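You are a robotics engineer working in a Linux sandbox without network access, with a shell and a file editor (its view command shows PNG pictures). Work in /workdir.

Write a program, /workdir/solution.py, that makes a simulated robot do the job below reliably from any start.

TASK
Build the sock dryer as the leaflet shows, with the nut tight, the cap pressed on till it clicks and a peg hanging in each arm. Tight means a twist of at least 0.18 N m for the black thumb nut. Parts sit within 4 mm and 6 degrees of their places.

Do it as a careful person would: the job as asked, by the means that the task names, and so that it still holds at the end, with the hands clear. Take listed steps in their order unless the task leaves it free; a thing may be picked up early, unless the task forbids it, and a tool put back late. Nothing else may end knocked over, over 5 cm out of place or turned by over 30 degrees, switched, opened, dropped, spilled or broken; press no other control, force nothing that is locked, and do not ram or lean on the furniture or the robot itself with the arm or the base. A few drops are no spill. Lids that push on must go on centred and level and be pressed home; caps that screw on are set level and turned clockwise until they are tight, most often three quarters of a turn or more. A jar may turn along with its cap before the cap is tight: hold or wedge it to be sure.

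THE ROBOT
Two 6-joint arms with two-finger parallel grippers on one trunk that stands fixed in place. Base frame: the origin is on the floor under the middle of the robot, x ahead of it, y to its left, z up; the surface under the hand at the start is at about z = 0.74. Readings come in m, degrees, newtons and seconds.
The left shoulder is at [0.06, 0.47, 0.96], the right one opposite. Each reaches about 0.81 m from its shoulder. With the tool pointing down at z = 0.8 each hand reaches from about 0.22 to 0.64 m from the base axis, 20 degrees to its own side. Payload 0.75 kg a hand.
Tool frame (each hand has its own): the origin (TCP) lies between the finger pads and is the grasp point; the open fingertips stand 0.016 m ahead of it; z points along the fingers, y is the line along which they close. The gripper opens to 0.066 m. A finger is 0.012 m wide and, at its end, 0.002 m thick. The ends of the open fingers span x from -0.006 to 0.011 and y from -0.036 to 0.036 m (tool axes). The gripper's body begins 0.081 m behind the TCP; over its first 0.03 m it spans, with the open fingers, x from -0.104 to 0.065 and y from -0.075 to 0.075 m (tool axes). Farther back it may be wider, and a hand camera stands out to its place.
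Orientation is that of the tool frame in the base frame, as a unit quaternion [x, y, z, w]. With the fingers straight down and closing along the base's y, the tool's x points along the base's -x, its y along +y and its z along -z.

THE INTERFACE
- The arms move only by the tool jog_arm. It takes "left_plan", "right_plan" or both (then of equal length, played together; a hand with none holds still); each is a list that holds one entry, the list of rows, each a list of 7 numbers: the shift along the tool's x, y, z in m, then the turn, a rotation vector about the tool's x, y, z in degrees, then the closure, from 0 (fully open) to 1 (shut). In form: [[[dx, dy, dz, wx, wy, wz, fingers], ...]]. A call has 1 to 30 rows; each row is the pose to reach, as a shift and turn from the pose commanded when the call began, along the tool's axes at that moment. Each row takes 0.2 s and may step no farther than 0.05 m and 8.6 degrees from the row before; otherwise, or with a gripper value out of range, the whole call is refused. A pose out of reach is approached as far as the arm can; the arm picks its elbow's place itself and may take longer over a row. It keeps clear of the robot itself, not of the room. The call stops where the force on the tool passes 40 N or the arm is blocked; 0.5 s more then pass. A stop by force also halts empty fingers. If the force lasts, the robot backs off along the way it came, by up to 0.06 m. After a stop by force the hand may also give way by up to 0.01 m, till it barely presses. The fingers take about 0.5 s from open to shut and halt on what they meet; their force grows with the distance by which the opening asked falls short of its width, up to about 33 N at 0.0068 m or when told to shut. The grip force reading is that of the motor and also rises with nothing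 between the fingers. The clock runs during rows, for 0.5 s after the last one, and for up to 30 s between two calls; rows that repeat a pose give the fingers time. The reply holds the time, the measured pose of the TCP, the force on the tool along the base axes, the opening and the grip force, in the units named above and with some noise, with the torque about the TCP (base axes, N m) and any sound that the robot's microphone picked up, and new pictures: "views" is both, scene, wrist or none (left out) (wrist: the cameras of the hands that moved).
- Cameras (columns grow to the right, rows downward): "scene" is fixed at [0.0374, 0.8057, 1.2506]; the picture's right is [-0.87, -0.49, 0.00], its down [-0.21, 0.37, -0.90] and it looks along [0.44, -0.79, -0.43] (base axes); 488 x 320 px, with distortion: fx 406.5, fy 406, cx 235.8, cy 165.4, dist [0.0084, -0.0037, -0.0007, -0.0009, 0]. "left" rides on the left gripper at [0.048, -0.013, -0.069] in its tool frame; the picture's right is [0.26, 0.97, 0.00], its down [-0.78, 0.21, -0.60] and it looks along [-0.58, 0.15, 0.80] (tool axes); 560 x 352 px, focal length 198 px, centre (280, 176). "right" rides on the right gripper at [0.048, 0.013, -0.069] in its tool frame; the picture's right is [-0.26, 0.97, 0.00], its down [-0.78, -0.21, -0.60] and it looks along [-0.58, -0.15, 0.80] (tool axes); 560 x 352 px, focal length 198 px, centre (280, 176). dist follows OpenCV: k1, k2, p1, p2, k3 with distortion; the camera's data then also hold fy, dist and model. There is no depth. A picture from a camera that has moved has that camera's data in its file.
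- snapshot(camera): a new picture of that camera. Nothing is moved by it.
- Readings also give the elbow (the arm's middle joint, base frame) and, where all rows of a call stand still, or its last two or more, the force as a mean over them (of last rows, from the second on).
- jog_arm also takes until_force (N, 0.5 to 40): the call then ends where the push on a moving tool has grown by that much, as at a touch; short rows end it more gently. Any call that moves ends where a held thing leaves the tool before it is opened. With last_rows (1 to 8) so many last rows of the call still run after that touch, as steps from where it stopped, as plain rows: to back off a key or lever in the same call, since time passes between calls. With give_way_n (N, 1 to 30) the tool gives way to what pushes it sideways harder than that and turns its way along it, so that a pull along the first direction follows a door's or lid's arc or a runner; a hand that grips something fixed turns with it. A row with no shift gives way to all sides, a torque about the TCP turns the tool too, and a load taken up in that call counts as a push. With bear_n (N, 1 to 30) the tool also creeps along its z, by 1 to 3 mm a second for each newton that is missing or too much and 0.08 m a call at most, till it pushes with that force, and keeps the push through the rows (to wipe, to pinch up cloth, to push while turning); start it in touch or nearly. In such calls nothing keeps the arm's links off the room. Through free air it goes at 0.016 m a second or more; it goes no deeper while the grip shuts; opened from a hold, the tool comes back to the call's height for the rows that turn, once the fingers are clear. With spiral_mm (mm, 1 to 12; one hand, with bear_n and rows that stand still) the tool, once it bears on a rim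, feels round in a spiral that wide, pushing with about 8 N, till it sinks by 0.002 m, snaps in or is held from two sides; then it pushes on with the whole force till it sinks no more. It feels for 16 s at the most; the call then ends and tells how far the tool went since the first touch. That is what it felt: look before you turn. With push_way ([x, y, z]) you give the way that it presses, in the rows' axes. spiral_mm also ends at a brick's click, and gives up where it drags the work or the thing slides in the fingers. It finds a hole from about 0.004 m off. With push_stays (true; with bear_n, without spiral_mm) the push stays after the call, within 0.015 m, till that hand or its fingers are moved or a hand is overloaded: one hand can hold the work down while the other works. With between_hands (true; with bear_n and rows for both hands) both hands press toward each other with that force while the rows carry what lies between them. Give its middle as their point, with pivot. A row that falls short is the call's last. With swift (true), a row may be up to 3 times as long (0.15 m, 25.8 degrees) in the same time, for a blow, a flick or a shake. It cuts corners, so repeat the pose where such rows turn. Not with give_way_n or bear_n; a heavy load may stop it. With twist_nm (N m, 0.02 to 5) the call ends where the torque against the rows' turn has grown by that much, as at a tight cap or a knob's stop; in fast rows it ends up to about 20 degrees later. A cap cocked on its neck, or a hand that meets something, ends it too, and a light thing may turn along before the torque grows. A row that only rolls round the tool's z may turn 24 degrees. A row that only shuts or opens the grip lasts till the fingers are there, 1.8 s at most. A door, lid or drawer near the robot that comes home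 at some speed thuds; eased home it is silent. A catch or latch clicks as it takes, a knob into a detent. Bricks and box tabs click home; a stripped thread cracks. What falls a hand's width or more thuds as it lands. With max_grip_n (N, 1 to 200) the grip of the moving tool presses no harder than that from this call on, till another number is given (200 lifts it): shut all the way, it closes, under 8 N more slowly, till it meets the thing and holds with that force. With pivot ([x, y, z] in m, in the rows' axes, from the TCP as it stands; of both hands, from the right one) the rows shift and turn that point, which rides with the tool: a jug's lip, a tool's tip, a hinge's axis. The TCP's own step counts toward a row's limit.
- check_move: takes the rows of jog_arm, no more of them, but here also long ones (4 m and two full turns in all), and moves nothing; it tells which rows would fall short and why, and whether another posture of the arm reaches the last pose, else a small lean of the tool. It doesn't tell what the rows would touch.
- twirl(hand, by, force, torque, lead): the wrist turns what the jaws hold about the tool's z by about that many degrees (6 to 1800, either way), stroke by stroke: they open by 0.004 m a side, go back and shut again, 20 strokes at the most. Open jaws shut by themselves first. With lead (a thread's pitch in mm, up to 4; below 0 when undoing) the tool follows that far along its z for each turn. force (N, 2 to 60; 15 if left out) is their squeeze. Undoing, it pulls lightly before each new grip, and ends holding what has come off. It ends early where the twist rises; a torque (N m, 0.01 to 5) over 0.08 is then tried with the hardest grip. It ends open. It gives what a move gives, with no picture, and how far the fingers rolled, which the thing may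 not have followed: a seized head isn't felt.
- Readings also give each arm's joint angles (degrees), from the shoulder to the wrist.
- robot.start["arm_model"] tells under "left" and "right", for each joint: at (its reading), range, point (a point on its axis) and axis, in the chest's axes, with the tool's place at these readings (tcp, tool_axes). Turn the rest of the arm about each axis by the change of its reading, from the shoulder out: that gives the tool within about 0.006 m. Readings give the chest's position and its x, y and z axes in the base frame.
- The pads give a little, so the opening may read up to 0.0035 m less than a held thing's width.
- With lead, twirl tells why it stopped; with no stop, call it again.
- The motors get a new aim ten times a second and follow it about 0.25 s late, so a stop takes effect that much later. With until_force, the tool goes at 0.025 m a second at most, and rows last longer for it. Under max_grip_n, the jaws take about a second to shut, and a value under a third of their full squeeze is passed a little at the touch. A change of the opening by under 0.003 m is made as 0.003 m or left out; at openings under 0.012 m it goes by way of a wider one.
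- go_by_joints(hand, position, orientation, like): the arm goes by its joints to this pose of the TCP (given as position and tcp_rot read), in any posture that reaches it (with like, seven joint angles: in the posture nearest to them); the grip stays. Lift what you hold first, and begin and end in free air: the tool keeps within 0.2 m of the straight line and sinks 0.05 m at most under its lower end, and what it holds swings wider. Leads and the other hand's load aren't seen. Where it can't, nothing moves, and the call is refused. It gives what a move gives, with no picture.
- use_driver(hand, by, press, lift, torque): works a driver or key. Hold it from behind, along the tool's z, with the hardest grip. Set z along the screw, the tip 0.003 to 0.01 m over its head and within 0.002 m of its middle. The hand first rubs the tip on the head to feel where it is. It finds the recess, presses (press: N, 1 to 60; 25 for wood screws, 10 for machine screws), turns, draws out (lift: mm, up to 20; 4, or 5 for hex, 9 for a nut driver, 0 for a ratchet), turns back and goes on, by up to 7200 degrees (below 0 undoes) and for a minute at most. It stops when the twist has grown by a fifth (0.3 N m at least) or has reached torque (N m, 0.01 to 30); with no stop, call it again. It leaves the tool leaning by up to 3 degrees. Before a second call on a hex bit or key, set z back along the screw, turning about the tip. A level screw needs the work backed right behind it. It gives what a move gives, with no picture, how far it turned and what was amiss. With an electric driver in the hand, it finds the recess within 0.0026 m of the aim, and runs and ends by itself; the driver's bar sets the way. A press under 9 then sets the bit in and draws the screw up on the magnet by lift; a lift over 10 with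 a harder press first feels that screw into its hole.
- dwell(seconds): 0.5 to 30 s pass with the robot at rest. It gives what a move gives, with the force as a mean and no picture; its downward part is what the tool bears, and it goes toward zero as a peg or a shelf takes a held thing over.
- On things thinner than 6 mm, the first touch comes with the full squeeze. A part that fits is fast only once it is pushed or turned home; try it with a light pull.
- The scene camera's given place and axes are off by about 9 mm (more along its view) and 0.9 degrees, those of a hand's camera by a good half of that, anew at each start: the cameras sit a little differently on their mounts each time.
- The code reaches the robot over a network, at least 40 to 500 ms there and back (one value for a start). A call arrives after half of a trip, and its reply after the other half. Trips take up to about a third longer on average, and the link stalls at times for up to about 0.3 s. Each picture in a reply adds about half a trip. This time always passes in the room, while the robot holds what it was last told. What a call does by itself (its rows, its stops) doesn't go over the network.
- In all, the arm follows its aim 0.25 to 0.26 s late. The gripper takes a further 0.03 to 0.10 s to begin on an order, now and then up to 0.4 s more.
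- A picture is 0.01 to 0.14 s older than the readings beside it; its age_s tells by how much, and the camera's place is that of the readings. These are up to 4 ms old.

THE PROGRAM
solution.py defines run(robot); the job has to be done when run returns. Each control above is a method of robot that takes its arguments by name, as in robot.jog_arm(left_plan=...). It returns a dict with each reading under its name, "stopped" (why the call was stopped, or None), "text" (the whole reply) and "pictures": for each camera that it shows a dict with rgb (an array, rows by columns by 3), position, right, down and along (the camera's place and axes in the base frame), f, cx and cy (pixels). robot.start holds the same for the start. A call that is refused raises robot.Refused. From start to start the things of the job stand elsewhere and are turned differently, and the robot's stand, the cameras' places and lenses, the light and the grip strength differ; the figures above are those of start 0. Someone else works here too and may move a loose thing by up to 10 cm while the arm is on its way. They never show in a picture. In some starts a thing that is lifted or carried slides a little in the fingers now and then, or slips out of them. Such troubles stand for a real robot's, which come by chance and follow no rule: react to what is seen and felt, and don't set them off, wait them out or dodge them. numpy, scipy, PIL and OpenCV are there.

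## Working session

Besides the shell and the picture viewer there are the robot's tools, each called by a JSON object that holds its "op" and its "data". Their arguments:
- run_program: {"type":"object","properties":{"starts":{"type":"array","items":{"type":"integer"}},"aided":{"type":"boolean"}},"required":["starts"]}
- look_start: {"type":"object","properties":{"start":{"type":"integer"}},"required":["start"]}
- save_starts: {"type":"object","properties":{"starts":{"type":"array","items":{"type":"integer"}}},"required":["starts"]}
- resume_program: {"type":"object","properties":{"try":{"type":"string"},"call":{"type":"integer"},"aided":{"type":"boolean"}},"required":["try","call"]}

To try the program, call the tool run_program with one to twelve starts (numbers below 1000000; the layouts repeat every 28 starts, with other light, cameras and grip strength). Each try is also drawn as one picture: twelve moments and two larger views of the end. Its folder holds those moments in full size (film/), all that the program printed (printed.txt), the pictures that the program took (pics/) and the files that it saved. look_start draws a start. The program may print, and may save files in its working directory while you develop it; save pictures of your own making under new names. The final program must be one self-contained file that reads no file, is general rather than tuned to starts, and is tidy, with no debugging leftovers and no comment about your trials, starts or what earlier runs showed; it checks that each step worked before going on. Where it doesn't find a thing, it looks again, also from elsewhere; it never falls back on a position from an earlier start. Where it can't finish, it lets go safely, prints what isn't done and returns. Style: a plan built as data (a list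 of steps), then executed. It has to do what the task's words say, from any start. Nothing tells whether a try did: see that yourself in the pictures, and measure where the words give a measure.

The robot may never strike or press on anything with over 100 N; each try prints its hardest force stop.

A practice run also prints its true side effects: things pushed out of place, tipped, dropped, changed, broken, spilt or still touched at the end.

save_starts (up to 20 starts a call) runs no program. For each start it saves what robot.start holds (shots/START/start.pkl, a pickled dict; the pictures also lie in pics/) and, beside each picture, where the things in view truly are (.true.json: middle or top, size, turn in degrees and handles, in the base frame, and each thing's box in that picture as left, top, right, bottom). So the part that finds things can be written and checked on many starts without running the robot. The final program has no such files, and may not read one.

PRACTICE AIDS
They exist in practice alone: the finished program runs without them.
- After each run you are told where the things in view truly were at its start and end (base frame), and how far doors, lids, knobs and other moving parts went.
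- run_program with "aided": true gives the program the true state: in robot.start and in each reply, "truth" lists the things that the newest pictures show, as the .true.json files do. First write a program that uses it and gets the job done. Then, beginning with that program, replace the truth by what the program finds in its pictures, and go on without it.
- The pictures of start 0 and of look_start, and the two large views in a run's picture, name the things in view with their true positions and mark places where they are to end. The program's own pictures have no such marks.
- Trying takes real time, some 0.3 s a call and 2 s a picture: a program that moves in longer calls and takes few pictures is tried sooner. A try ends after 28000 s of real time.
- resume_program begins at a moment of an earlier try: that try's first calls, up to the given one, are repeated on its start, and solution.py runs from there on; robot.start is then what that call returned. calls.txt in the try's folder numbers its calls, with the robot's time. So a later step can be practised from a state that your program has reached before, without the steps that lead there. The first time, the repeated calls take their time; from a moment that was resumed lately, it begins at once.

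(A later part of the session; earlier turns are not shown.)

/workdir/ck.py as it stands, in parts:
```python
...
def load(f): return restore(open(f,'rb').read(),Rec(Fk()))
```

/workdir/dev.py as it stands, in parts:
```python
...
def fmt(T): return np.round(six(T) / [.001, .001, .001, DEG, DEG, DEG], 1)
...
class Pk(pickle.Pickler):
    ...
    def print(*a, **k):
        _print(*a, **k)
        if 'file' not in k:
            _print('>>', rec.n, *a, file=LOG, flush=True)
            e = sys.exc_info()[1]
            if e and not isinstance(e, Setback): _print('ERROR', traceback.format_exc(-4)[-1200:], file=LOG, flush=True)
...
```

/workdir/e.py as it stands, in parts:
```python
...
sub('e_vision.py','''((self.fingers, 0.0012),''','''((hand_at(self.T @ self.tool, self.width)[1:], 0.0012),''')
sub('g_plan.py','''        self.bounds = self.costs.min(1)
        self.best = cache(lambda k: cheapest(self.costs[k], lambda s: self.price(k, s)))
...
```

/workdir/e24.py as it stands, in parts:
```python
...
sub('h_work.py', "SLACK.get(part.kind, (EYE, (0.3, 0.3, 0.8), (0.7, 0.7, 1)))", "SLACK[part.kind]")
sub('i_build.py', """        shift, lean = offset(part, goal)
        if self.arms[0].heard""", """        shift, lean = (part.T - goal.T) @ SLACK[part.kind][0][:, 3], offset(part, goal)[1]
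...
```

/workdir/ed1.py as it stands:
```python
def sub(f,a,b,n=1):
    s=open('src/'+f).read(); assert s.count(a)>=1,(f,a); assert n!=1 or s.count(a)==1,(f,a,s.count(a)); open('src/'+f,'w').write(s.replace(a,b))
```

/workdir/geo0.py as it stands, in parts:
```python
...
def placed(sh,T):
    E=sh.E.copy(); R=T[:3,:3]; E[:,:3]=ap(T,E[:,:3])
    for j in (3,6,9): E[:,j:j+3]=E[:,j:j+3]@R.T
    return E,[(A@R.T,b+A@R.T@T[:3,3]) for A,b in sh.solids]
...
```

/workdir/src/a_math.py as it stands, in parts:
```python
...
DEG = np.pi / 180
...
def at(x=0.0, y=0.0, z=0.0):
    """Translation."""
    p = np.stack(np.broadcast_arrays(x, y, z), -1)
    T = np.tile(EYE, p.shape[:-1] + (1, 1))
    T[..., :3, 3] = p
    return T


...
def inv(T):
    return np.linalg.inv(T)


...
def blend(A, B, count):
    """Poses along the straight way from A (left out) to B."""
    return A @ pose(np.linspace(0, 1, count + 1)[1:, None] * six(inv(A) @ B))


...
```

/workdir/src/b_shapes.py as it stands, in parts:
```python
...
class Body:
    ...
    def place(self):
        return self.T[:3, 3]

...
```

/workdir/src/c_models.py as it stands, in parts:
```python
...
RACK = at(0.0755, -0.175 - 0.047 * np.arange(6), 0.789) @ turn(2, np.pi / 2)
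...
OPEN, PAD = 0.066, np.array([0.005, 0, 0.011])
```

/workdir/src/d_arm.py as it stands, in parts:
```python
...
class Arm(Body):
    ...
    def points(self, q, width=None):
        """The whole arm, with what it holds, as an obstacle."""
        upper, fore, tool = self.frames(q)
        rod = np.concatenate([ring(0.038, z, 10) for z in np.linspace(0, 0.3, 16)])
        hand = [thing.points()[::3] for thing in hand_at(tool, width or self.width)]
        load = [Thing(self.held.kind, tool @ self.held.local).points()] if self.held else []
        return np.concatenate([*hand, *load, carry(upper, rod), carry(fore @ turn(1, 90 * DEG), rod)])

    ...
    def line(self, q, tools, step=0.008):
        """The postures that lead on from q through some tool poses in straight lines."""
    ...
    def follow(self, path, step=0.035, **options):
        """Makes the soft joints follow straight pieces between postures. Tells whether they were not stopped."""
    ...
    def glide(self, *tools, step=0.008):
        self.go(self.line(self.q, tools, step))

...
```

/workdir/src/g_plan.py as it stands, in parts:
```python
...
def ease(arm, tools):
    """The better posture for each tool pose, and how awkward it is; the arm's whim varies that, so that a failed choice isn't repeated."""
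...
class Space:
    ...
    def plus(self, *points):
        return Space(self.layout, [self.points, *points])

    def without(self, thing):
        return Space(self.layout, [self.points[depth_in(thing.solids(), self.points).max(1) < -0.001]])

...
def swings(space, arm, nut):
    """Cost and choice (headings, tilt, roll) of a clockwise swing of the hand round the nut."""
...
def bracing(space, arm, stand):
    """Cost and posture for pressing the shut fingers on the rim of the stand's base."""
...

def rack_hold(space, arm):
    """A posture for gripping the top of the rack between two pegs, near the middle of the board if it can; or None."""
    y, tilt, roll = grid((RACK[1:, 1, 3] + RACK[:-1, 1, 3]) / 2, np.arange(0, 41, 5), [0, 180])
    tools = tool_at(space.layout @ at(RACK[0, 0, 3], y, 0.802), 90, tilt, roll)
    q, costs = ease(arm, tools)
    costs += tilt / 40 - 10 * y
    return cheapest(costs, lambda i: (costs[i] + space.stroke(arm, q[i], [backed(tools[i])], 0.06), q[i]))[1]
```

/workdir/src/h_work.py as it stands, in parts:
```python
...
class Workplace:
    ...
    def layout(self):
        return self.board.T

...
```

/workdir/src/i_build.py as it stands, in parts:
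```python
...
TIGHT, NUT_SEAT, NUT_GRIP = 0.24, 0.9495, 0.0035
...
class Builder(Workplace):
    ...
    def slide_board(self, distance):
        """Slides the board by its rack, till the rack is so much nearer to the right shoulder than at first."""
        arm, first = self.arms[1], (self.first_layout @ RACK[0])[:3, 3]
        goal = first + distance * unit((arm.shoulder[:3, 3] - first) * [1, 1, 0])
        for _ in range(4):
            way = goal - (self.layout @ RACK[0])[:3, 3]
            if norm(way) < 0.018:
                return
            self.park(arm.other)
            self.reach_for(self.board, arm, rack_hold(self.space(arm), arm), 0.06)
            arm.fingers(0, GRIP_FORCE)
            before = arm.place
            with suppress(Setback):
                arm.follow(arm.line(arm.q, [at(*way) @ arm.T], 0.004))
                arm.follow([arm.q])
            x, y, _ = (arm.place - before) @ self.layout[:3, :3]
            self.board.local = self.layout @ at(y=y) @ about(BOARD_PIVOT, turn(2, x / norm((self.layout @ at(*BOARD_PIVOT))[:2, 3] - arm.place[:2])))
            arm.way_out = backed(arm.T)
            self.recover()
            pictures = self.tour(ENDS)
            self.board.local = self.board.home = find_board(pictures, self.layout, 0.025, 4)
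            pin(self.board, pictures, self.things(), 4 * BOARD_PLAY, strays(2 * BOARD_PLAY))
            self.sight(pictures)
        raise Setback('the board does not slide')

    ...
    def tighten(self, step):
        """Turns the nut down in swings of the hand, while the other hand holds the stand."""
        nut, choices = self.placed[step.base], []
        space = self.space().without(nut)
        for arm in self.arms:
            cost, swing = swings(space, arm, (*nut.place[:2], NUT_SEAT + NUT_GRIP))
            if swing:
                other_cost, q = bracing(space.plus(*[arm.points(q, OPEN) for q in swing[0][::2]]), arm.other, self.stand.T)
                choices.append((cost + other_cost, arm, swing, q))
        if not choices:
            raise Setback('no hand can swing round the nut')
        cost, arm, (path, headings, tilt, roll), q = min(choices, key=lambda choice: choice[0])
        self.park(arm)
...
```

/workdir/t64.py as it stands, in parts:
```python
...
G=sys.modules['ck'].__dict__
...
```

```bash
cd /workdir; export OMP_NUM_THREADS=1 OPENBLAS_NUM_THREADS=1; cat > e25.py <<'E'
from ed1 import sub
sub('g_plan.py', '''def rack_hold(space, arm):
    """A posture for gripping the top of the rack between two pegs, near the middle of the board if it can; or None."""''',
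'''def rack_hold(space, arm, way):
    """A posture for gripping the top of the rack between two pegs and taking it a way, near the middle of the board if it can; or None."""''')
sub('g_plan.py', '''    costs += tilt / 40 - 10 * y
''', '''    costs += tilt / 40 - 10 * y + np.minimum(ease(arm, at(*way) @ tools)[1], 8)
''')
sub('i_build.py', '''rack_hold(self.space(arm), arm), 0.06)''', '''rack_hold(self.space(arm), arm, way), 0.06)''')
sub('i_build.py', '''            before = arm.place
            with suppress(Setback):
                arm.follow(arm.line(arm.q, [at(*way) @ arm.T], 0.004))
                arm.follow([arm.q])
            x, y, _ = (arm.place - before) @ self.layout[:3, :3]
''', '''            before = arm.T
            with suppress(Setback):
                for tool in blend(before, at(*way) @ before, 4):
                    arm.glide(tool, step=0.004)
            arm.follow([arm.q])
            x, y, _ = (arm.place - before[:3, 3]) @ self.layout[:3, :3]
''')
sub('i_build.py', '''        space = self.space().without(nut)
''', '''        for part in self.placed.values():
            part.local = part.local if part.kind in ('arm', 'nut') else part.home
        space = self.space(brushed=self.placed.values() if self.setbacks > 1 else ()).without(nut)
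''')
E
python3 e25.py; cat > t89.py <<'E'
from t64 import *
G['say']=lambda *a:None
b=load('runs/034_start110/ck_12.pkl')
nut=b.placed['nut']
for part in b.placed.values():
    part.local = part.local if part.kind in ('arm', 'nut') else part.home
for br in ((),b.placed.values()):
  space=b.space(brushed=br).without(nut)
  for arm in b.arms:
    arm.whim=np.zeros((2,6))
    cost,swing=swings(space,arm,(*nut.place[:2],NUT_SEAT+NUT_GRIP))
    print(arm.side,cost,swing and (swing[1][[0,-1]],swing[2:]))
    if swing:
        c,q=bracing(space.plus(*[arm.points(q, OPEN) for q in swing[0][::2]]), arm.other, b.stand.T); print('  brace',c,q is not None and np.round(q/DEG))
b=load('runs/034_start41/ck_20.pkl')
arm=b.arms[1]; arm.whim=np.zeros((2,6))
way=(b.first_layout@RACK[0])[:3,3]-(b.layout@RACK[0])[:3,3]; print(way)
q=rack_hold(b.space(),arm,way); print(np.round(q/DEG), fmt(inv(b.layout)@arm.tool(q)))
for f in (.25,.5,.75,1):
    try: print(f,np.round(arm.line(q,[at(*way*f)@arm.tool(q)],.004)[-1]/DEG))
    except Setback as e: print(f,e)
E
python3 t89.py; cat src/e_vision.py src/f_search.py
```

```text
left 4.79729623044764 (array([350., 300.]), (np.int64(50), np.int64(0)))
  brace 1.2777376550594917 [ 34.  55.  67.  57.  33. 101.]
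right 6.989780879638162 (array([60., 30.]), (np.int64(50), np.int64(0)))
  brace 1.1328066583312517 [-53.  56.  61.  45.  45. 104.]
left 4.423628995031991 (array([340., 290.]), (np.int64(50), np.int64(0)))
  brace 1.0462649833525102 [ 37.  54.  63.  23.  33. 147.]
right 6.740460678062406 (array([60., 30.]), (np.int64(50), np.int64(0)))
  brace 1.051228997429904 [-52.  57.  57.  36.  49. 113.]
[ 0.047  0.022 -0.   ]
[18. 47. 72. 35. 56. 93.] [  75.5 -208.3  809.  -110.4 -110.4  -29.6]
0.25 [18. 49. 67. 34. 58. 95.]
0.5 [18. 52. 61. 33. 60. 97.]
0.75 [18. 55. 55. 32. 62. 99.]
1 [ 18.  58.  48.  31.  65. 101.]


# ---------------------------------------------------------------- pictures

CAMERA_PLAY = np.r_[np.full(3, 0.001), np.full(3, 0.25 * DEG)]
TABLE_TINT = np.array([1, 1.012, 0.99])


def hidden(points, eye, things, margin):
    """Which points the things, grown by the margin, hide from the eye. What nearly touches the eye is shrunk."""
    solids, balls = np.concatenate([t.solids() for t in things]), np.concatenate([t.balls() for t in things])
    rays, centres = points - eye, balls[:, :3] - eye
    reach = unit(rays) @ centres.T
    i, j = np.nonzero((norm(centres) ** 2 - reach ** 2 < (balls[:, 3] + 0.003) ** 2) & (reach - balls[:, 3] < norm(rays)[:, None]))
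    at_eye = (solids[..., :3] @ eye + solids[..., 3] - margin)[j]
    at_eye += np.maximum(0.006 - at_eye.max(1, keepdims=True), 0)
    rise = (solids[j, :, :3] @ rays[i, :, None])[..., 0]
    crossing = -at_eye / np.where(abs(rise) < 1e-9, 1e-9, rise)
    cut = np.where(rise <= -1e-9, crossing, 0).max(1) < np.where(rise > -1e-9, crossing, 1).min(1)
    return np.bincount(i[cut], minlength=len(points)) > 0


def surround(image):
    """The median around each pixel."""
    small = np.clip(image[2::4, 2::4], 0, 255).astype(np.uint8)
    return cv2.resize(cv2.medianBlur(small, 17).astype(np.float32), image.shape[::-1])


def linear(tones):
    """Undoes the cameras' softening of bright tones."""
    return tones * (1 + 0.8 * (tones / 255) ** 5)


class Picture(Body):
    """A hand camera's picture, with its pose as best known."""

    def __init__(self, arm, data):
        self.arm, self.q, self.width = arm, arm.q, arm.width
        self.other_q, self.other_width = arm.other.q, arm.other.width
        self.f, self.centre = data['f'], np.array([data['cx'], data['cy']]) - 0.5
        self.size = np.array(data['rgb'].shape[1::-1])
        self.tones = cv2.GaussianBlur(data['rgb'].astype(np.float32), (0, 0), 0.6)
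        self.maps, self.woods = {}, None
        self.reset()

    def reset(self):
        """Puts the camera and the grippers where the arms' readings say."""
        self.local = self.home = self.arm.camera(self.q)
        self.tool = inv(self.T) @ self.arm.tool(self.q)
        self.other_hand = hand_at(self.arm.other.tool(self.other_q), self.other_width)

    def project(self, points, T=None):
        X = carry(inv(self.T if T is None else T), points)
        return X[..., :2] / np.maximum(X[..., 2:], 1e-3) * self.f + self.centre, X[..., 2]

    def rays(self, pixels):
        return np.c_[(pixels - self.centre) / self.f, np.ones(len(pixels))] @ self.T[:3, :3].T

    def shows(self, points, things=()):
        """Which points lie in the picture with nothing in front of them."""
        uv, depth = self.project(points)
        seen = (depth > 0.02) & (uv > 3).all(1) & (uv < self.size - 4).all(1)
        for blinds, margin in ((hand_at(self.T @ self.tool, self.width)[1:], 0.0012), (self.other_hand, 0.002), (things, -4e-4)):
            if blinds and seen.any():
                seen[seen] = ~hidden(points[seen], self.place, blinds, margin)
        return seen

    def outline(self, thing, things):
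        """The thing's edge samples in view, some pixels apart (in its own frame)."""
        E, view = thing.shape.edges, carry(inv(thing.T), self.place[None]) - thing.shape.edges[:, :3]
        first, second = (view * E[:, 6:9]).sum(1) > 0, (view * E[:, 9:12]).sum(1) > 0
        E = E[np.where(E[:, 12] == ROUNDED, first != second, first | second)]
        uv, across = self.across(E, thing.T)
        cells = np.c_[uv / 3, np.arctan2(*across.T) % np.pi].astype(int) @ [4, 8192, 1]
        E = E[np.unique(cells, return_index=True)[1]]
        return E[self.shows(carry(thing.T, E[:, :3]), things)]

    def across(self, E, T):
        """Pixels of edge samples, and the direction across each edge."""
        uv = self.project(carry(T, E[:, :3]))[0]
        way = self.project(carry(T, E[:, :3] + 1e-4 * E[:, 3:6]))[0] - uv
        return uv, unit(way[:, ::-1] * [-1, 1] + 1e-12)

    def edge_offsets(self, uv, across, width):
        """How far across each sample the nearest clear edge lies, and how clear it is."""
        steps = np.arange(-int(5 * width) - 3, int(5 * width) + 4) / 2
        line = uv[:, None] + steps[:, None] * across[:, None]
        tones = sum(cv2.remap(self.tones, (line + k * across[:, None, ::-1] * [-1, 1]).astype(np.float32), None, cv2.INTER_CUBIC,
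                              borderMode=cv2.BORDER_REPLICATE) for k in (-1, 0, 1)) / 3
        slope = norm(tones[:, 2:] - tones[:, :-2])
        before, peak, after, steps = slope[:, :-2], slope[:, 1:-1], slope[:, 2:], steps[2:-2]
        strength = ((peak >= after) & (peak > before)) * 8 * peak / np.sqrt(abs(tones[:, 2:-2].mean(-1)) + 10)
        merit = np.minimum(strength, 30) * np.exp(-steps ** 2 / (2 * width ** 2))
        best = np.arange(len(uv)), merit.argmax(1)
        fine = 0.25 * (before - after)[best] / np.minimum((before - 2 * peak + after)[best], -1e-6)
        return steps[best[1]] + np.clip(fine, -0.25, 0.25), ramp(strength[best], 4, 16)

    def wood_offsets(self, uv, across, width):
        """The same for the step from wood to anything else, which can be told from far off."""
        steps, span = np.arange(-int(3 * width) - 14, int(3 * width) + 15), min(int(width) + 2, 14)
        wood = np.cumsum(self.lookup(self.wood(), uv[:, None] + steps[:, None] * across[:, None]), 1)
        step, steps = (2 * wood[:, span:-span] - wood[:, 2 * span:] - wood[:, :-2 * span]) / (2 * span), steps[span:-span] + 0.5
        best = np.argmax(np.where(step > 0.6, step + 0.3 * np.exp(-steps ** 2 / (2 * width ** 2)), 0), 1)
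        return steps[best], ramp(step[np.arange(len(uv)), best], 0.6, 0.9)

    def clear(self, things=()):
        """1 where the picture shows what lies on the table, 0 where a gripper or one of the things stands before it."""
        rays = self.rays(np.c_[tuple(grid(*[np.arange(1.5, n, 4) for n in self.size[::-1]]))][:, ::-1])
        ends = self.place + rays * np.minimum((self.place[2] - 0.79) / np.maximum(-rays[:, 2], 1e-3), 1)[:, None]
        clear = self.shows(ends, things).reshape(-1, self.size[0] // 4).astype(np.uint8)
        return cv2.resize(cv2.erode(clear, None, borderValue=0).astype(np.float32), self.size)

    def wood(self):
        """1 where wood shows, -1 where something else does, 0 behind the grippers."""
        if self.woods is None:
            self.woods = (2 * self.colour('wood') - 1) * self.clear()
        return self.woods

    def colour(self, name):
        """How much each pixel looks like a colour."""
        if name not in self.maps:
            r, g, b = np.moveaxis(linear(self.tones) * self.arm.gains, -1, 0)
            total = r + g + b + 30
            warm, green = (r - b) / total, (2 * g - r - b) / total
            light, wood = total / (6 * surround(total / 6) + 3), ramp(surround(warm * 500 + 100), 130, 150)
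            grey = ramp(warm, 0.12, 0.06) * ramp(abs(green), 0.07, 0.04)
            maps = dict(wood=ramp(warm, 0.06, 0.13), teal=ramp(green - warm, 0.06, 0.14), pink=ramp(green, -0.06, -0.12),
                        yellow=ramp(green, 0.04, 0.07) * ramp(warm, 0.03, 0.07),
                        white=grey * np.maximum(ramp(light, 1.03, 1.15), 0.8 * wood * ramp(light, 0.45, 0.65)),
                        black=ramp(warm, 0.16, 0.08) * ramp(abs(green), 0.1, 0.06) * ramp(light - 0.3 * wood, 0.9, 0.65))
            self.maps = {name: maps[name]}
        return self.maps[name]

    def lookup(self, image, uv):
        flat = np.clip(uv + 0.5, 0, self.size - 1).astype(np.int32) @ np.array([1, self.size[0]], np.int32)
        return image.ravel()[flat]


def spread(thing, frame, millimetres, degrees):
    """How far a thing may be off along and about the axes of a frame, as shifts and turns in its own."""
    T = inv(thing.T) @ frame
    R = T[:3, :3]
    return np.block([[R, np.cross(T[:3, 3], R.T).T], [0 * R, R]]) * np.r_[np.array(millimetres) / 1000, np.array(degrees) * DEG]


def fit(pictures, things, free=None, widths=(2.5, 1.5, 1, 1), play=CAMERA_PLAY, seek=Picture.edge_offsets, blinds=(), evenly=True):
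    """Moves the cameras (by their play, if any) and the free things (by their spreads) till the things' edges meet the pictures'.

    Gives for each thing how much of it met an edge and how much is in view; evenly, each of its pieces counts about 1 in a picture."""
    spreads = {**(free or {}), **{picture: play for picture in pictures if play is not None}}
    slots = {body: np.arange(6 * i, 6 * i + 6) for i, body in enumerate(spreads)}
    homes = inv(np.array([body.local if body.home is None else body.home for body in spreads]))
    stiffness = block_diag(*[inv(S @ S.T) if S.ndim == 2 else np.diag(S ** -2.0) for S in spreads.values()])
    outlines = [[(thing, E) for thing in things for E in [picture.outline(thing, [*things, *blinds])] if len(E)] for picture in pictures]
    for width in widths:
        H, pull = stiffness.copy(), -stiffness @ six(homes @ np.array([body.local for body in spreads])).ravel()
        found = {thing: np.zeros(2) for thing in things}
        for picture, parts in zip(pictures, outlines):
            picture.firmness = np.zeros((6, 6))
            for thing, E in parts:
                uv, across = picture.across(E, thing.T)
                offset, clear = seek(picture, uv, across, width)
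                X = carry(inv(picture.T) @ thing.T, E[:, :3])
                depth = np.maximum(X[:, 2], 0.02)
                slope = np.c_[across, -(across * X[:, :2]).sum(1) / depth] * (picture.f / depth)[:, None]
                blur = (0.5 * width) ** 2 + (2e-4 * picture.f / depth) ** 2
                real, met = E[:, 12] != ABSENT, (abs(offset) < 1.5 * np.sqrt(blur)) & (clear > 0.2)
                weight = real * clear / blur / (1 + offset ** 2 / (4 * blur)) ** 2
                share = 1 / ((E[:, 13] == E[:, 13:]).sum(1) + 10) if evenly else np.full(len(E), 0.025)
                found[thing] += share @ (met == real), share.sum()
                signs = {body: (body in thing.chain()) - (body is picture) for body in (picture, *thing.chain()) if body in spreads}
                if signs:
                    frames = [inv(body.T) @ picture.T for body in signs]
                    J = np.hstack([sign * np.c_[slope @ T[:3, :3].T, np.cross(carry(T, X), slope @ T[:3, :3].T)]
                                   for sign, T in zip(signs.values(), frames)])
                    index = np.concatenate([slots[body] for body in signs])
                    H[np.ix_(index, index)] += J.T * weight @ J
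                    pull[index] += J.T @ (weight * offset)
                    if list(signs) == [picture]:
                        picture.firmness += J.T * weight @ J
        for body, step in zip(spreads, np.linalg.solve(H, pull).reshape(-1, 6)):
            body.local = body.local @ pose(step)
    return found


def rate(*counts):
    """How well some things fit, from 0 to 1."""
    hits, samples = np.sum(counts, 0)
    return hits / (samples + 0.25)


def calibrate(pictures):
    """Lets the arms learn from pictures whose poses were fitted."""
    for picture in pictures:
        weight = picture.firmness @ inv(np.eye(6) + (0.5 * CAMERA_PLAY[:, None]) ** 2 * picture.firmness)
        picture.arm.sightings.append((picture.q, picture.T, weight))
    for arm in {picture.arm for picture in pictures}:
        arm.learn()


def over_board(x, y):
    """How far inside the board's edge a place lies."""
    x0, x1, y0, y1 = BOARD_SPAN
    return np.minimum(np.minimum(x - x0, x1 - x), np.minimum(y - y0, y1 - y))


def best_on_wood(pictures, poses, marks, signs):
    """The pose at which most marks lie on wood (sign 1) or off it (-1)."""
    def match(some):
        return sum((picture.lookup(picture.wood(), uv) * (depth > 0)) @ signs
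                   for picture in pictures for uv, depth in [picture.project(marks, inv(some) @ picture.T)])
    return poses[np.argmax(in_batches(match, poses, 200))]


def find_board(pictures, around, reach, degrees):
    """The rough pose of the board, within some reach and degrees of a guess."""
    x, y = grid(np.arange(-0.225, 0.2, 0.015), np.arange(-0.51, 0.52, 0.015))
    inside = np.minimum(over_board(x, y), np.hypot(x, y) - BASE_RADIUS)
    marks, signs = np.c_[x, y, 0 * x + BOARD], np.sign(inside) * (abs(inside) < 0.06)
    x, y, yaw = grid(*[np.linspace(-reach, reach, 21)] * 2, np.linspace(-degrees, degrees, 9) * DEG)
    return best_on_wood(pictures, around @ at(x, y) @ turn(2, yaw), marks[signs != 0], signs[signs != 0])


def balance(pictures, layout):
    """Learns each camera's colour cast from the grey table."""
    x, y = grid(np.arange(-0.23, 0.5, 0.012), np.arange(-0.68, 0.6, 0.012))
    bare = carry(layout, np.c_[x, y, 0 * x + TABLE][(over_board(x, y) < -0.03) & (x < leaflet_edge(y) - 0.03)])
    for arm in {picture.arm for picture in pictures}:
        tones = [picture.tones[v, u] for picture in pictures if picture.arm is arm
                 for u, v in picture.project(bare[picture.shows(bare)])[0].astype(int)]
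        cast = np.median(linear(np.array(tones)), 0) / TABLE_TINT
        arm.gains = np.float32(cast.mean() / cast)


def align(pictures, layout, reach):
    """Learns the arms' errors afresh from where the pictures show the board; they may be some pixels (reach) off."""
    rim, fixed = [Thing('rim', layout)], [Thing('board', layout), Thing('mast', layout)]
    rounds = [(rim, Picture.wood_offsets, width) for width in (40, 30, 20, 15, 10, 7, 5, 4, 3, 2) if width <= reach]
    for things, seek, width in rounds + [(fixed, Picture.edge_offsets, width) for width in (2, 2, 1.5, 1)]:
        for picture in pictures:
            picture.reset()
            picture.arm.sightings.clear()
            fit([picture], things, widths=[width] * 2, play=4 * width * CAMERA_PLAY, seek=seek)
        calibrate(pictures)


# ---------------------------------------------------------------- finding parts

VOXEL = 0.002
ROUND = turn(2, np.arange(0, 360, 10) * DEG)
RANDOM = np.random.default_rng(0)
DEMANDS = (0.74, 0.74, 0.74, 0.64, 0.56)
LOOSE = np.r_[np.full(3, 0.003), np.full(3, 8 * DEG)]
# How parts may lie, as turns about their own x and y, and which poses look nearly alike.
LIES = dict(arm=[(0, 0), (0, 10), (180, 0), (90, -5), (-90, -5), (90, -11), (-90, -11)], sleeve=[(0, 0), (90, 0)], disc=[(0, 0)],
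            dish=[(0, 0), (0, 0), (108, 0), (146, 0), (180, 0)], hub=[(0, 0), (0, 0), (90, 0), (180, 0)],
            nut=[(0, 0), (37, 0), (180, 0)], cap=[(0, 0), (90, 0), (180, 0)], peg=[(0, 0), (81, 0), (81, 0), (180, 0)])
TWINS = dict(arm=at(z=0.0096) @ turn(0, np.array([90, 180, 270]) * DEG) @ at(z=-0.0096),
             hub=np.r_[turn(2, np.array([15, 30, 45]) * DEG), turn(0, np.pi) @ turn(2, np.array([0, 15, 30, 45]) * DEG)],
             nut=at(z=0.0062) @ turn(0, [np.pi]), cap=turn(0, [np.pi]), peg=turn(2, [np.pi / 2]))


def ground(points):
    """The height of table, board, rails or base under points given in the board's frame."""
    x, y = points[..., 0], points[..., 1]
    rails = (abs(abs(x - 0.0421) - 0.026) < 0.004) & (abs(y - 0.29) < 0.135)
    return np.select([rails, np.hypot(x, y) < 0.04, np.hypot(x, y) < BASE_RADIUS, over_board(x, y) > 0], [0.7696, 0.7736, BASE_TOP, BOARD], TABLE)


class Volume:
    """How much each place over a stretch of the table has a colour in all the pictures that show it."""

    def __init__(self, pictures, colour, layout, low, high):
        self.layout, self.low, self.count = layout, low, ((high - low) / VOXEL).astype(int)
        total, weight = np.zeros(self.count[::-1], np.float32), np.full(self.count[::-1], 0.25, np.float32)
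        x, y = np.meshgrid(*[low[k] + VOXEL * np.arange(self.count[k]) for k in (0, 1)])
        for picture in pictures:
            camera = inv(layout) @ picture.T
            K = np.array([[picture.f, 0, picture.centre[0]], [0, picture.f, picture.centre[1]], [0, 0, 1]]) @ inv(camera)[:3]
            near = 0.04 / ((x - camera[0, 3]) ** 2 + (y - camera[1, 3]) ** 2 + (BOARD - camera[2, 3]) ** 2)
            near = (near * (K[2, 0] * x + K[2, 1] * y + K[2, 2] * BOARD + K[2, 3] > 0.03)).astype(np.float32)
            layers = np.dstack([picture.colour(colour) * picture.view, picture.view])
            for k in range(self.count[2]):
                plane = np.c_[K[:, :2] * VOXEL, K @ [*low[:2], low[2] + k * VOXEL, 1]]
                seen = cv2.warpPerspective(layers, plane, self.count[:2], flags=cv2.WARP_INVERSE_MAP | cv2.INTER_LINEAR)
                total[k] += seen[..., 0] * near
                weight[k] += seen[..., 1] * near
        total /= weight
        total *= x < leaflet_edge(y)
        self.values = total.T

    def cells(self, points):
        return tuple(np.moveaxis(np.clip((points - self.low) / VOXEL + 0.5, 0, self.count - 1).astype(np.int32), -1, 0))

    def erase(self, thing, fading=0.8):
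        for shift in np.array(grid(*[[-0.002, 0, 0.002]] * 3)).T:
            self.values[self.cells(carry(inv(self.layout), thing.points()) + shift)] *= fading

    def guesses(self, kind, count):
        """Poses at which a part rests on the ground, lies within the colour and has none around it."""
        shape = SHAPES[kind]
        share = 1 + 3 * abs(shape.skin[:, 5]) * (kind == 'sleeve')
        skin = RANDOM.choice(shape.skin, min(80, len(share)), replace=False, p=share / share.sum())
        core, halo = skin[:, :3] - 0.001 * skin[:, 3:], skin[:, :3] + 0.006 * skin[:, 3:]
        halo = halo[depth_in(shape.solids, halo).max(1) < -0.004]
        feet = np.r_[RANDOM.permutation(shape.corners)[:40], skin[:30, :3]]

        def gap(T):
            points = carry(T, feet)
            return (points[..., 2] - ground(points)).min(-1)

        def merit(T):
            lit = 0.15 + np.maximum(T[..., 2, :3] @ skin[:, 3:].T, 0)
            return np.average(self.values[self.cells(carry(T, core))], -1, lit) - 0.7 * self.values[self.cells(carry(T, halo))].mean(-1)

        coarse = self.values[::2, ::2, 4:]
        salient = np.maximum(coarse - 0.8 * uniform_filter(coarse, (23, 23, 1)), 0) ** 3
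        spots = np.unravel_index(np.searchsorted(np.cumsum(salient, dtype=float), RANDOM.random(12000) * salient.sum(dtype=float)), salient.shape)
        lies = RANDOM.choice(LIES[kind], 12000) * DEG
        T = turn(2, RANDOM.uniform(0, 2 * np.pi, 12000)) @ turn(1, lies[:, 1]) @ turn(0, lies[:, 0])
        T[:, :3, 3] = self.low + VOXEL * np.transpose(spots) * [2, 2, 1] - (T[:, :3, :3] @ RANDOM.choice(core, 12000)[..., None])[..., 0]
        T[:, 2, 3] -= gap(T)
        marks = core[:6] if kind == 'arm' else np.zeros((1, 3))
        for keep, size in zip((300, 300, 200, 200, 100, 100, 60, 60, 60, 60), np.geomspace(1, 0.25, 10)):
            T = T[distinct(T, in_batches(merit, T, 1000), marks, keep, 0.006)]
            steps = RANDOM.normal(size=(len(T), 16, 6)) * LOOSE * size * (np.arange(16) > 0)[:, None]
            steps[..., 3:5] *= RANDOM.random((len(T), 16, 1)) < 0.5
            T = T[:, None] @ pose(steps)
            T = T[np.arange(len(T)), (merit(T) - 15 * np.maximum(abs(gap(T)) - 0.002, 0)).argmax(1)]
        T = T[distinct(T, merit(T), marks, count, 0.012)]
        return self.layout @ T[merit(T) > max(0.08, 0.4 * merit(T).max())]


def distinct(poses, merits, marks, count, gap):
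    """The best poses that differ by a gap at the marks."""
    order = np.argsort(-merits)[:3000]
    places, kept = carry(poses[order], marks), []
    while len(order) and len(kept) < count:
        kept.append(order[0])
        others = norm(places - places[0]).mean(1) > gap
        order, places = order[others], places[others]
    return kept


def best_views(pictures, thing, count):
    """The pictures that show a thing largest."""
    points = carry(thing.T, thing.shape.corners[::3])
    size = [(picture.lookup(picture.view, uv) * (depth > 0)).mean() / norm(picture.place - thing.place)
            for picture in pictures for uv, depth in [picture.project(points)]]
    return [pictures[i] for i in np.argsort(size)[::-1][:count] if size[i] > 1]


def likeness(thing, pictures, blinds):
    """The share of a thing's upper faces that shows in its colour."""
    skin, found = thing.skin(), []
    for picture in pictures:
        facing = (skin[:, 5] > 0.5) & ((skin[:, 3:] * unit(picture.place - skin[:, :3])).sum(1) > 0.2)
        points = skin[facing, :3][picture.shows(skin[facing, :3], [thing, *blinds])]
        found += list(picture.lookup(picture.colour(thing.shape.colour), picture.project(points)[0]))
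    return np.sum(found) / (len(found) + 3)


def refine(thing, pictures, blinds, rounds=((3, 2, 1.5), (1.5, 1, 1))):
    """Fits a thing's edges to the pictures and rates how well it is seen."""
    for widths in rounds:
        found = fit(pictures, [thing], {thing: widths[0] * LOOSE}, widths, None, blinds=blinds, evenly=False)
    doubt = dict(hub=0.05, dish=0.05, nut=0.04, cap=0.04).get(thing.kind, 0) * (thing.T[2, 2] < -0.5)
    thing.rating = rate(found[thing]) * ramp(likeness(thing, pictures, blinds), -0.2, 0.7) - doubt
    return thing


def best_twin(thing, pictures, blinds):
    """The best fit among the poses that look like a thing's; a small part may lie any way."""
    while thing.rating > 0.3:
        twins = list(thing.T @ TWINS.get(thing.kind, [EYE]))
        if thing.kind in ('cap', 'nut', 'sleeve') and thing.rating < 0.78:
            twins += [at(*thing.place) @ spin @ turn(0, roll * DEG) for roll, _ in LIES[thing.kind] for spin in ROUND[::3 if roll % 180 else 36]]
        best = max((refine(Thing(thing.kind, twin), pictures, blinds) for twin in twins), key=lambda twin: twin.rating)
        if best.rating < thing.rating + 0.015:
            break
        thing = best
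    return thing


def strays(play, twins=()):
    """Ways in which a thing may have moved: not at all, into a pose that looks alike, and by more and more times its play."""
    moves = pose(RANDOM.normal(size=(64, 6)) @ play.T * np.linspace(0.5, 6, 64)[:, None])
    if len(twins):
        moves[3::4] = moves[:16] @ RANDOM.choice(twins, 16)
    return np.array([EYE, *twins, *moves])


def pin(part, pictures, things, play, moves):
    """Fits a part, with the things that ride on it, after each of some moves. The farther it ends, the more it must explain."""
    group, start, fits = [part] + [thing for thing in things if part in thing.chain()[1:]], part.local, []
    free = {part: play} | {picture: 1.5 * CAMERA_PLAY for picture in pictures if picture is part.base and len(pictures) > 2}
    for move in moves:
        part.home = start @ move
        for body in free:
            body.local = body.home
        for widths in ((4, 3, 2), (1.5, 1.5, 1)):
            counts = fit(pictures, group, free, widths, None, blinds=[thing for thing in things if thing not in group]).values()
        moved = six(inv(start) @ part.local)
        doubt = 0.05 * min(norm(np.linalg.solve(play, moved)), 6) + 0.2 * (part.base in pictures and norm(moved[3:]) > 1)
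        fits.append((sum(counts) @ [1, -0.5] - doubt, rate(*counts), part.home, [body.local for body in free]))
        _, part.rating, part.home, poses = max(fits, key=lambda fit: fit[0])
        if len(fits) >= 4 and part.rating > 0.78:
            break
    for body, local in zip(free, poses):
        body.local = local


def search(kind, pictures, volume, known, count):
    """Up to so many parts of a kind that the pictures show besides the known things."""
    found, rated, demands = [], [], list(DEMANDS)
    while len(found) < count and demands:
        demand = demands.pop(0)
        for T in [*volume.guesses(kind, 3 + 2 * (count - len(found))), *volume.layout @ RACK[:6 * (kind == 'peg' and not rated)]]:
            views = best_views(pictures, Thing(kind, T), 5)
            rated.append(best_twin(refine(Thing(kind, T), views, known + found), views, known + found))
            if rated[-1].rating < 0.5:
                volume.erase(rated[-1], 0.98)
        rated = [thing for thing in rated if thing.rating > min(DEMANDS) and (inv(volume.layout) @ thing.T)[0, 3] > TABLE_EDGE + 0.008]
        for thing in sorted(rated, key=lambda thing: -thing.rating):
            overlap = max((depth_in(other.solids(), thing.points()).max(1) > -0.002).mean() for other in known + found if other.kind != 'board')
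            if thing.rating > demand and overlap < 0.25 and len(found) < count:
                found.append(thing)
                volume.erase(thing)
                demands = list(DEMANDS)
    return found
```

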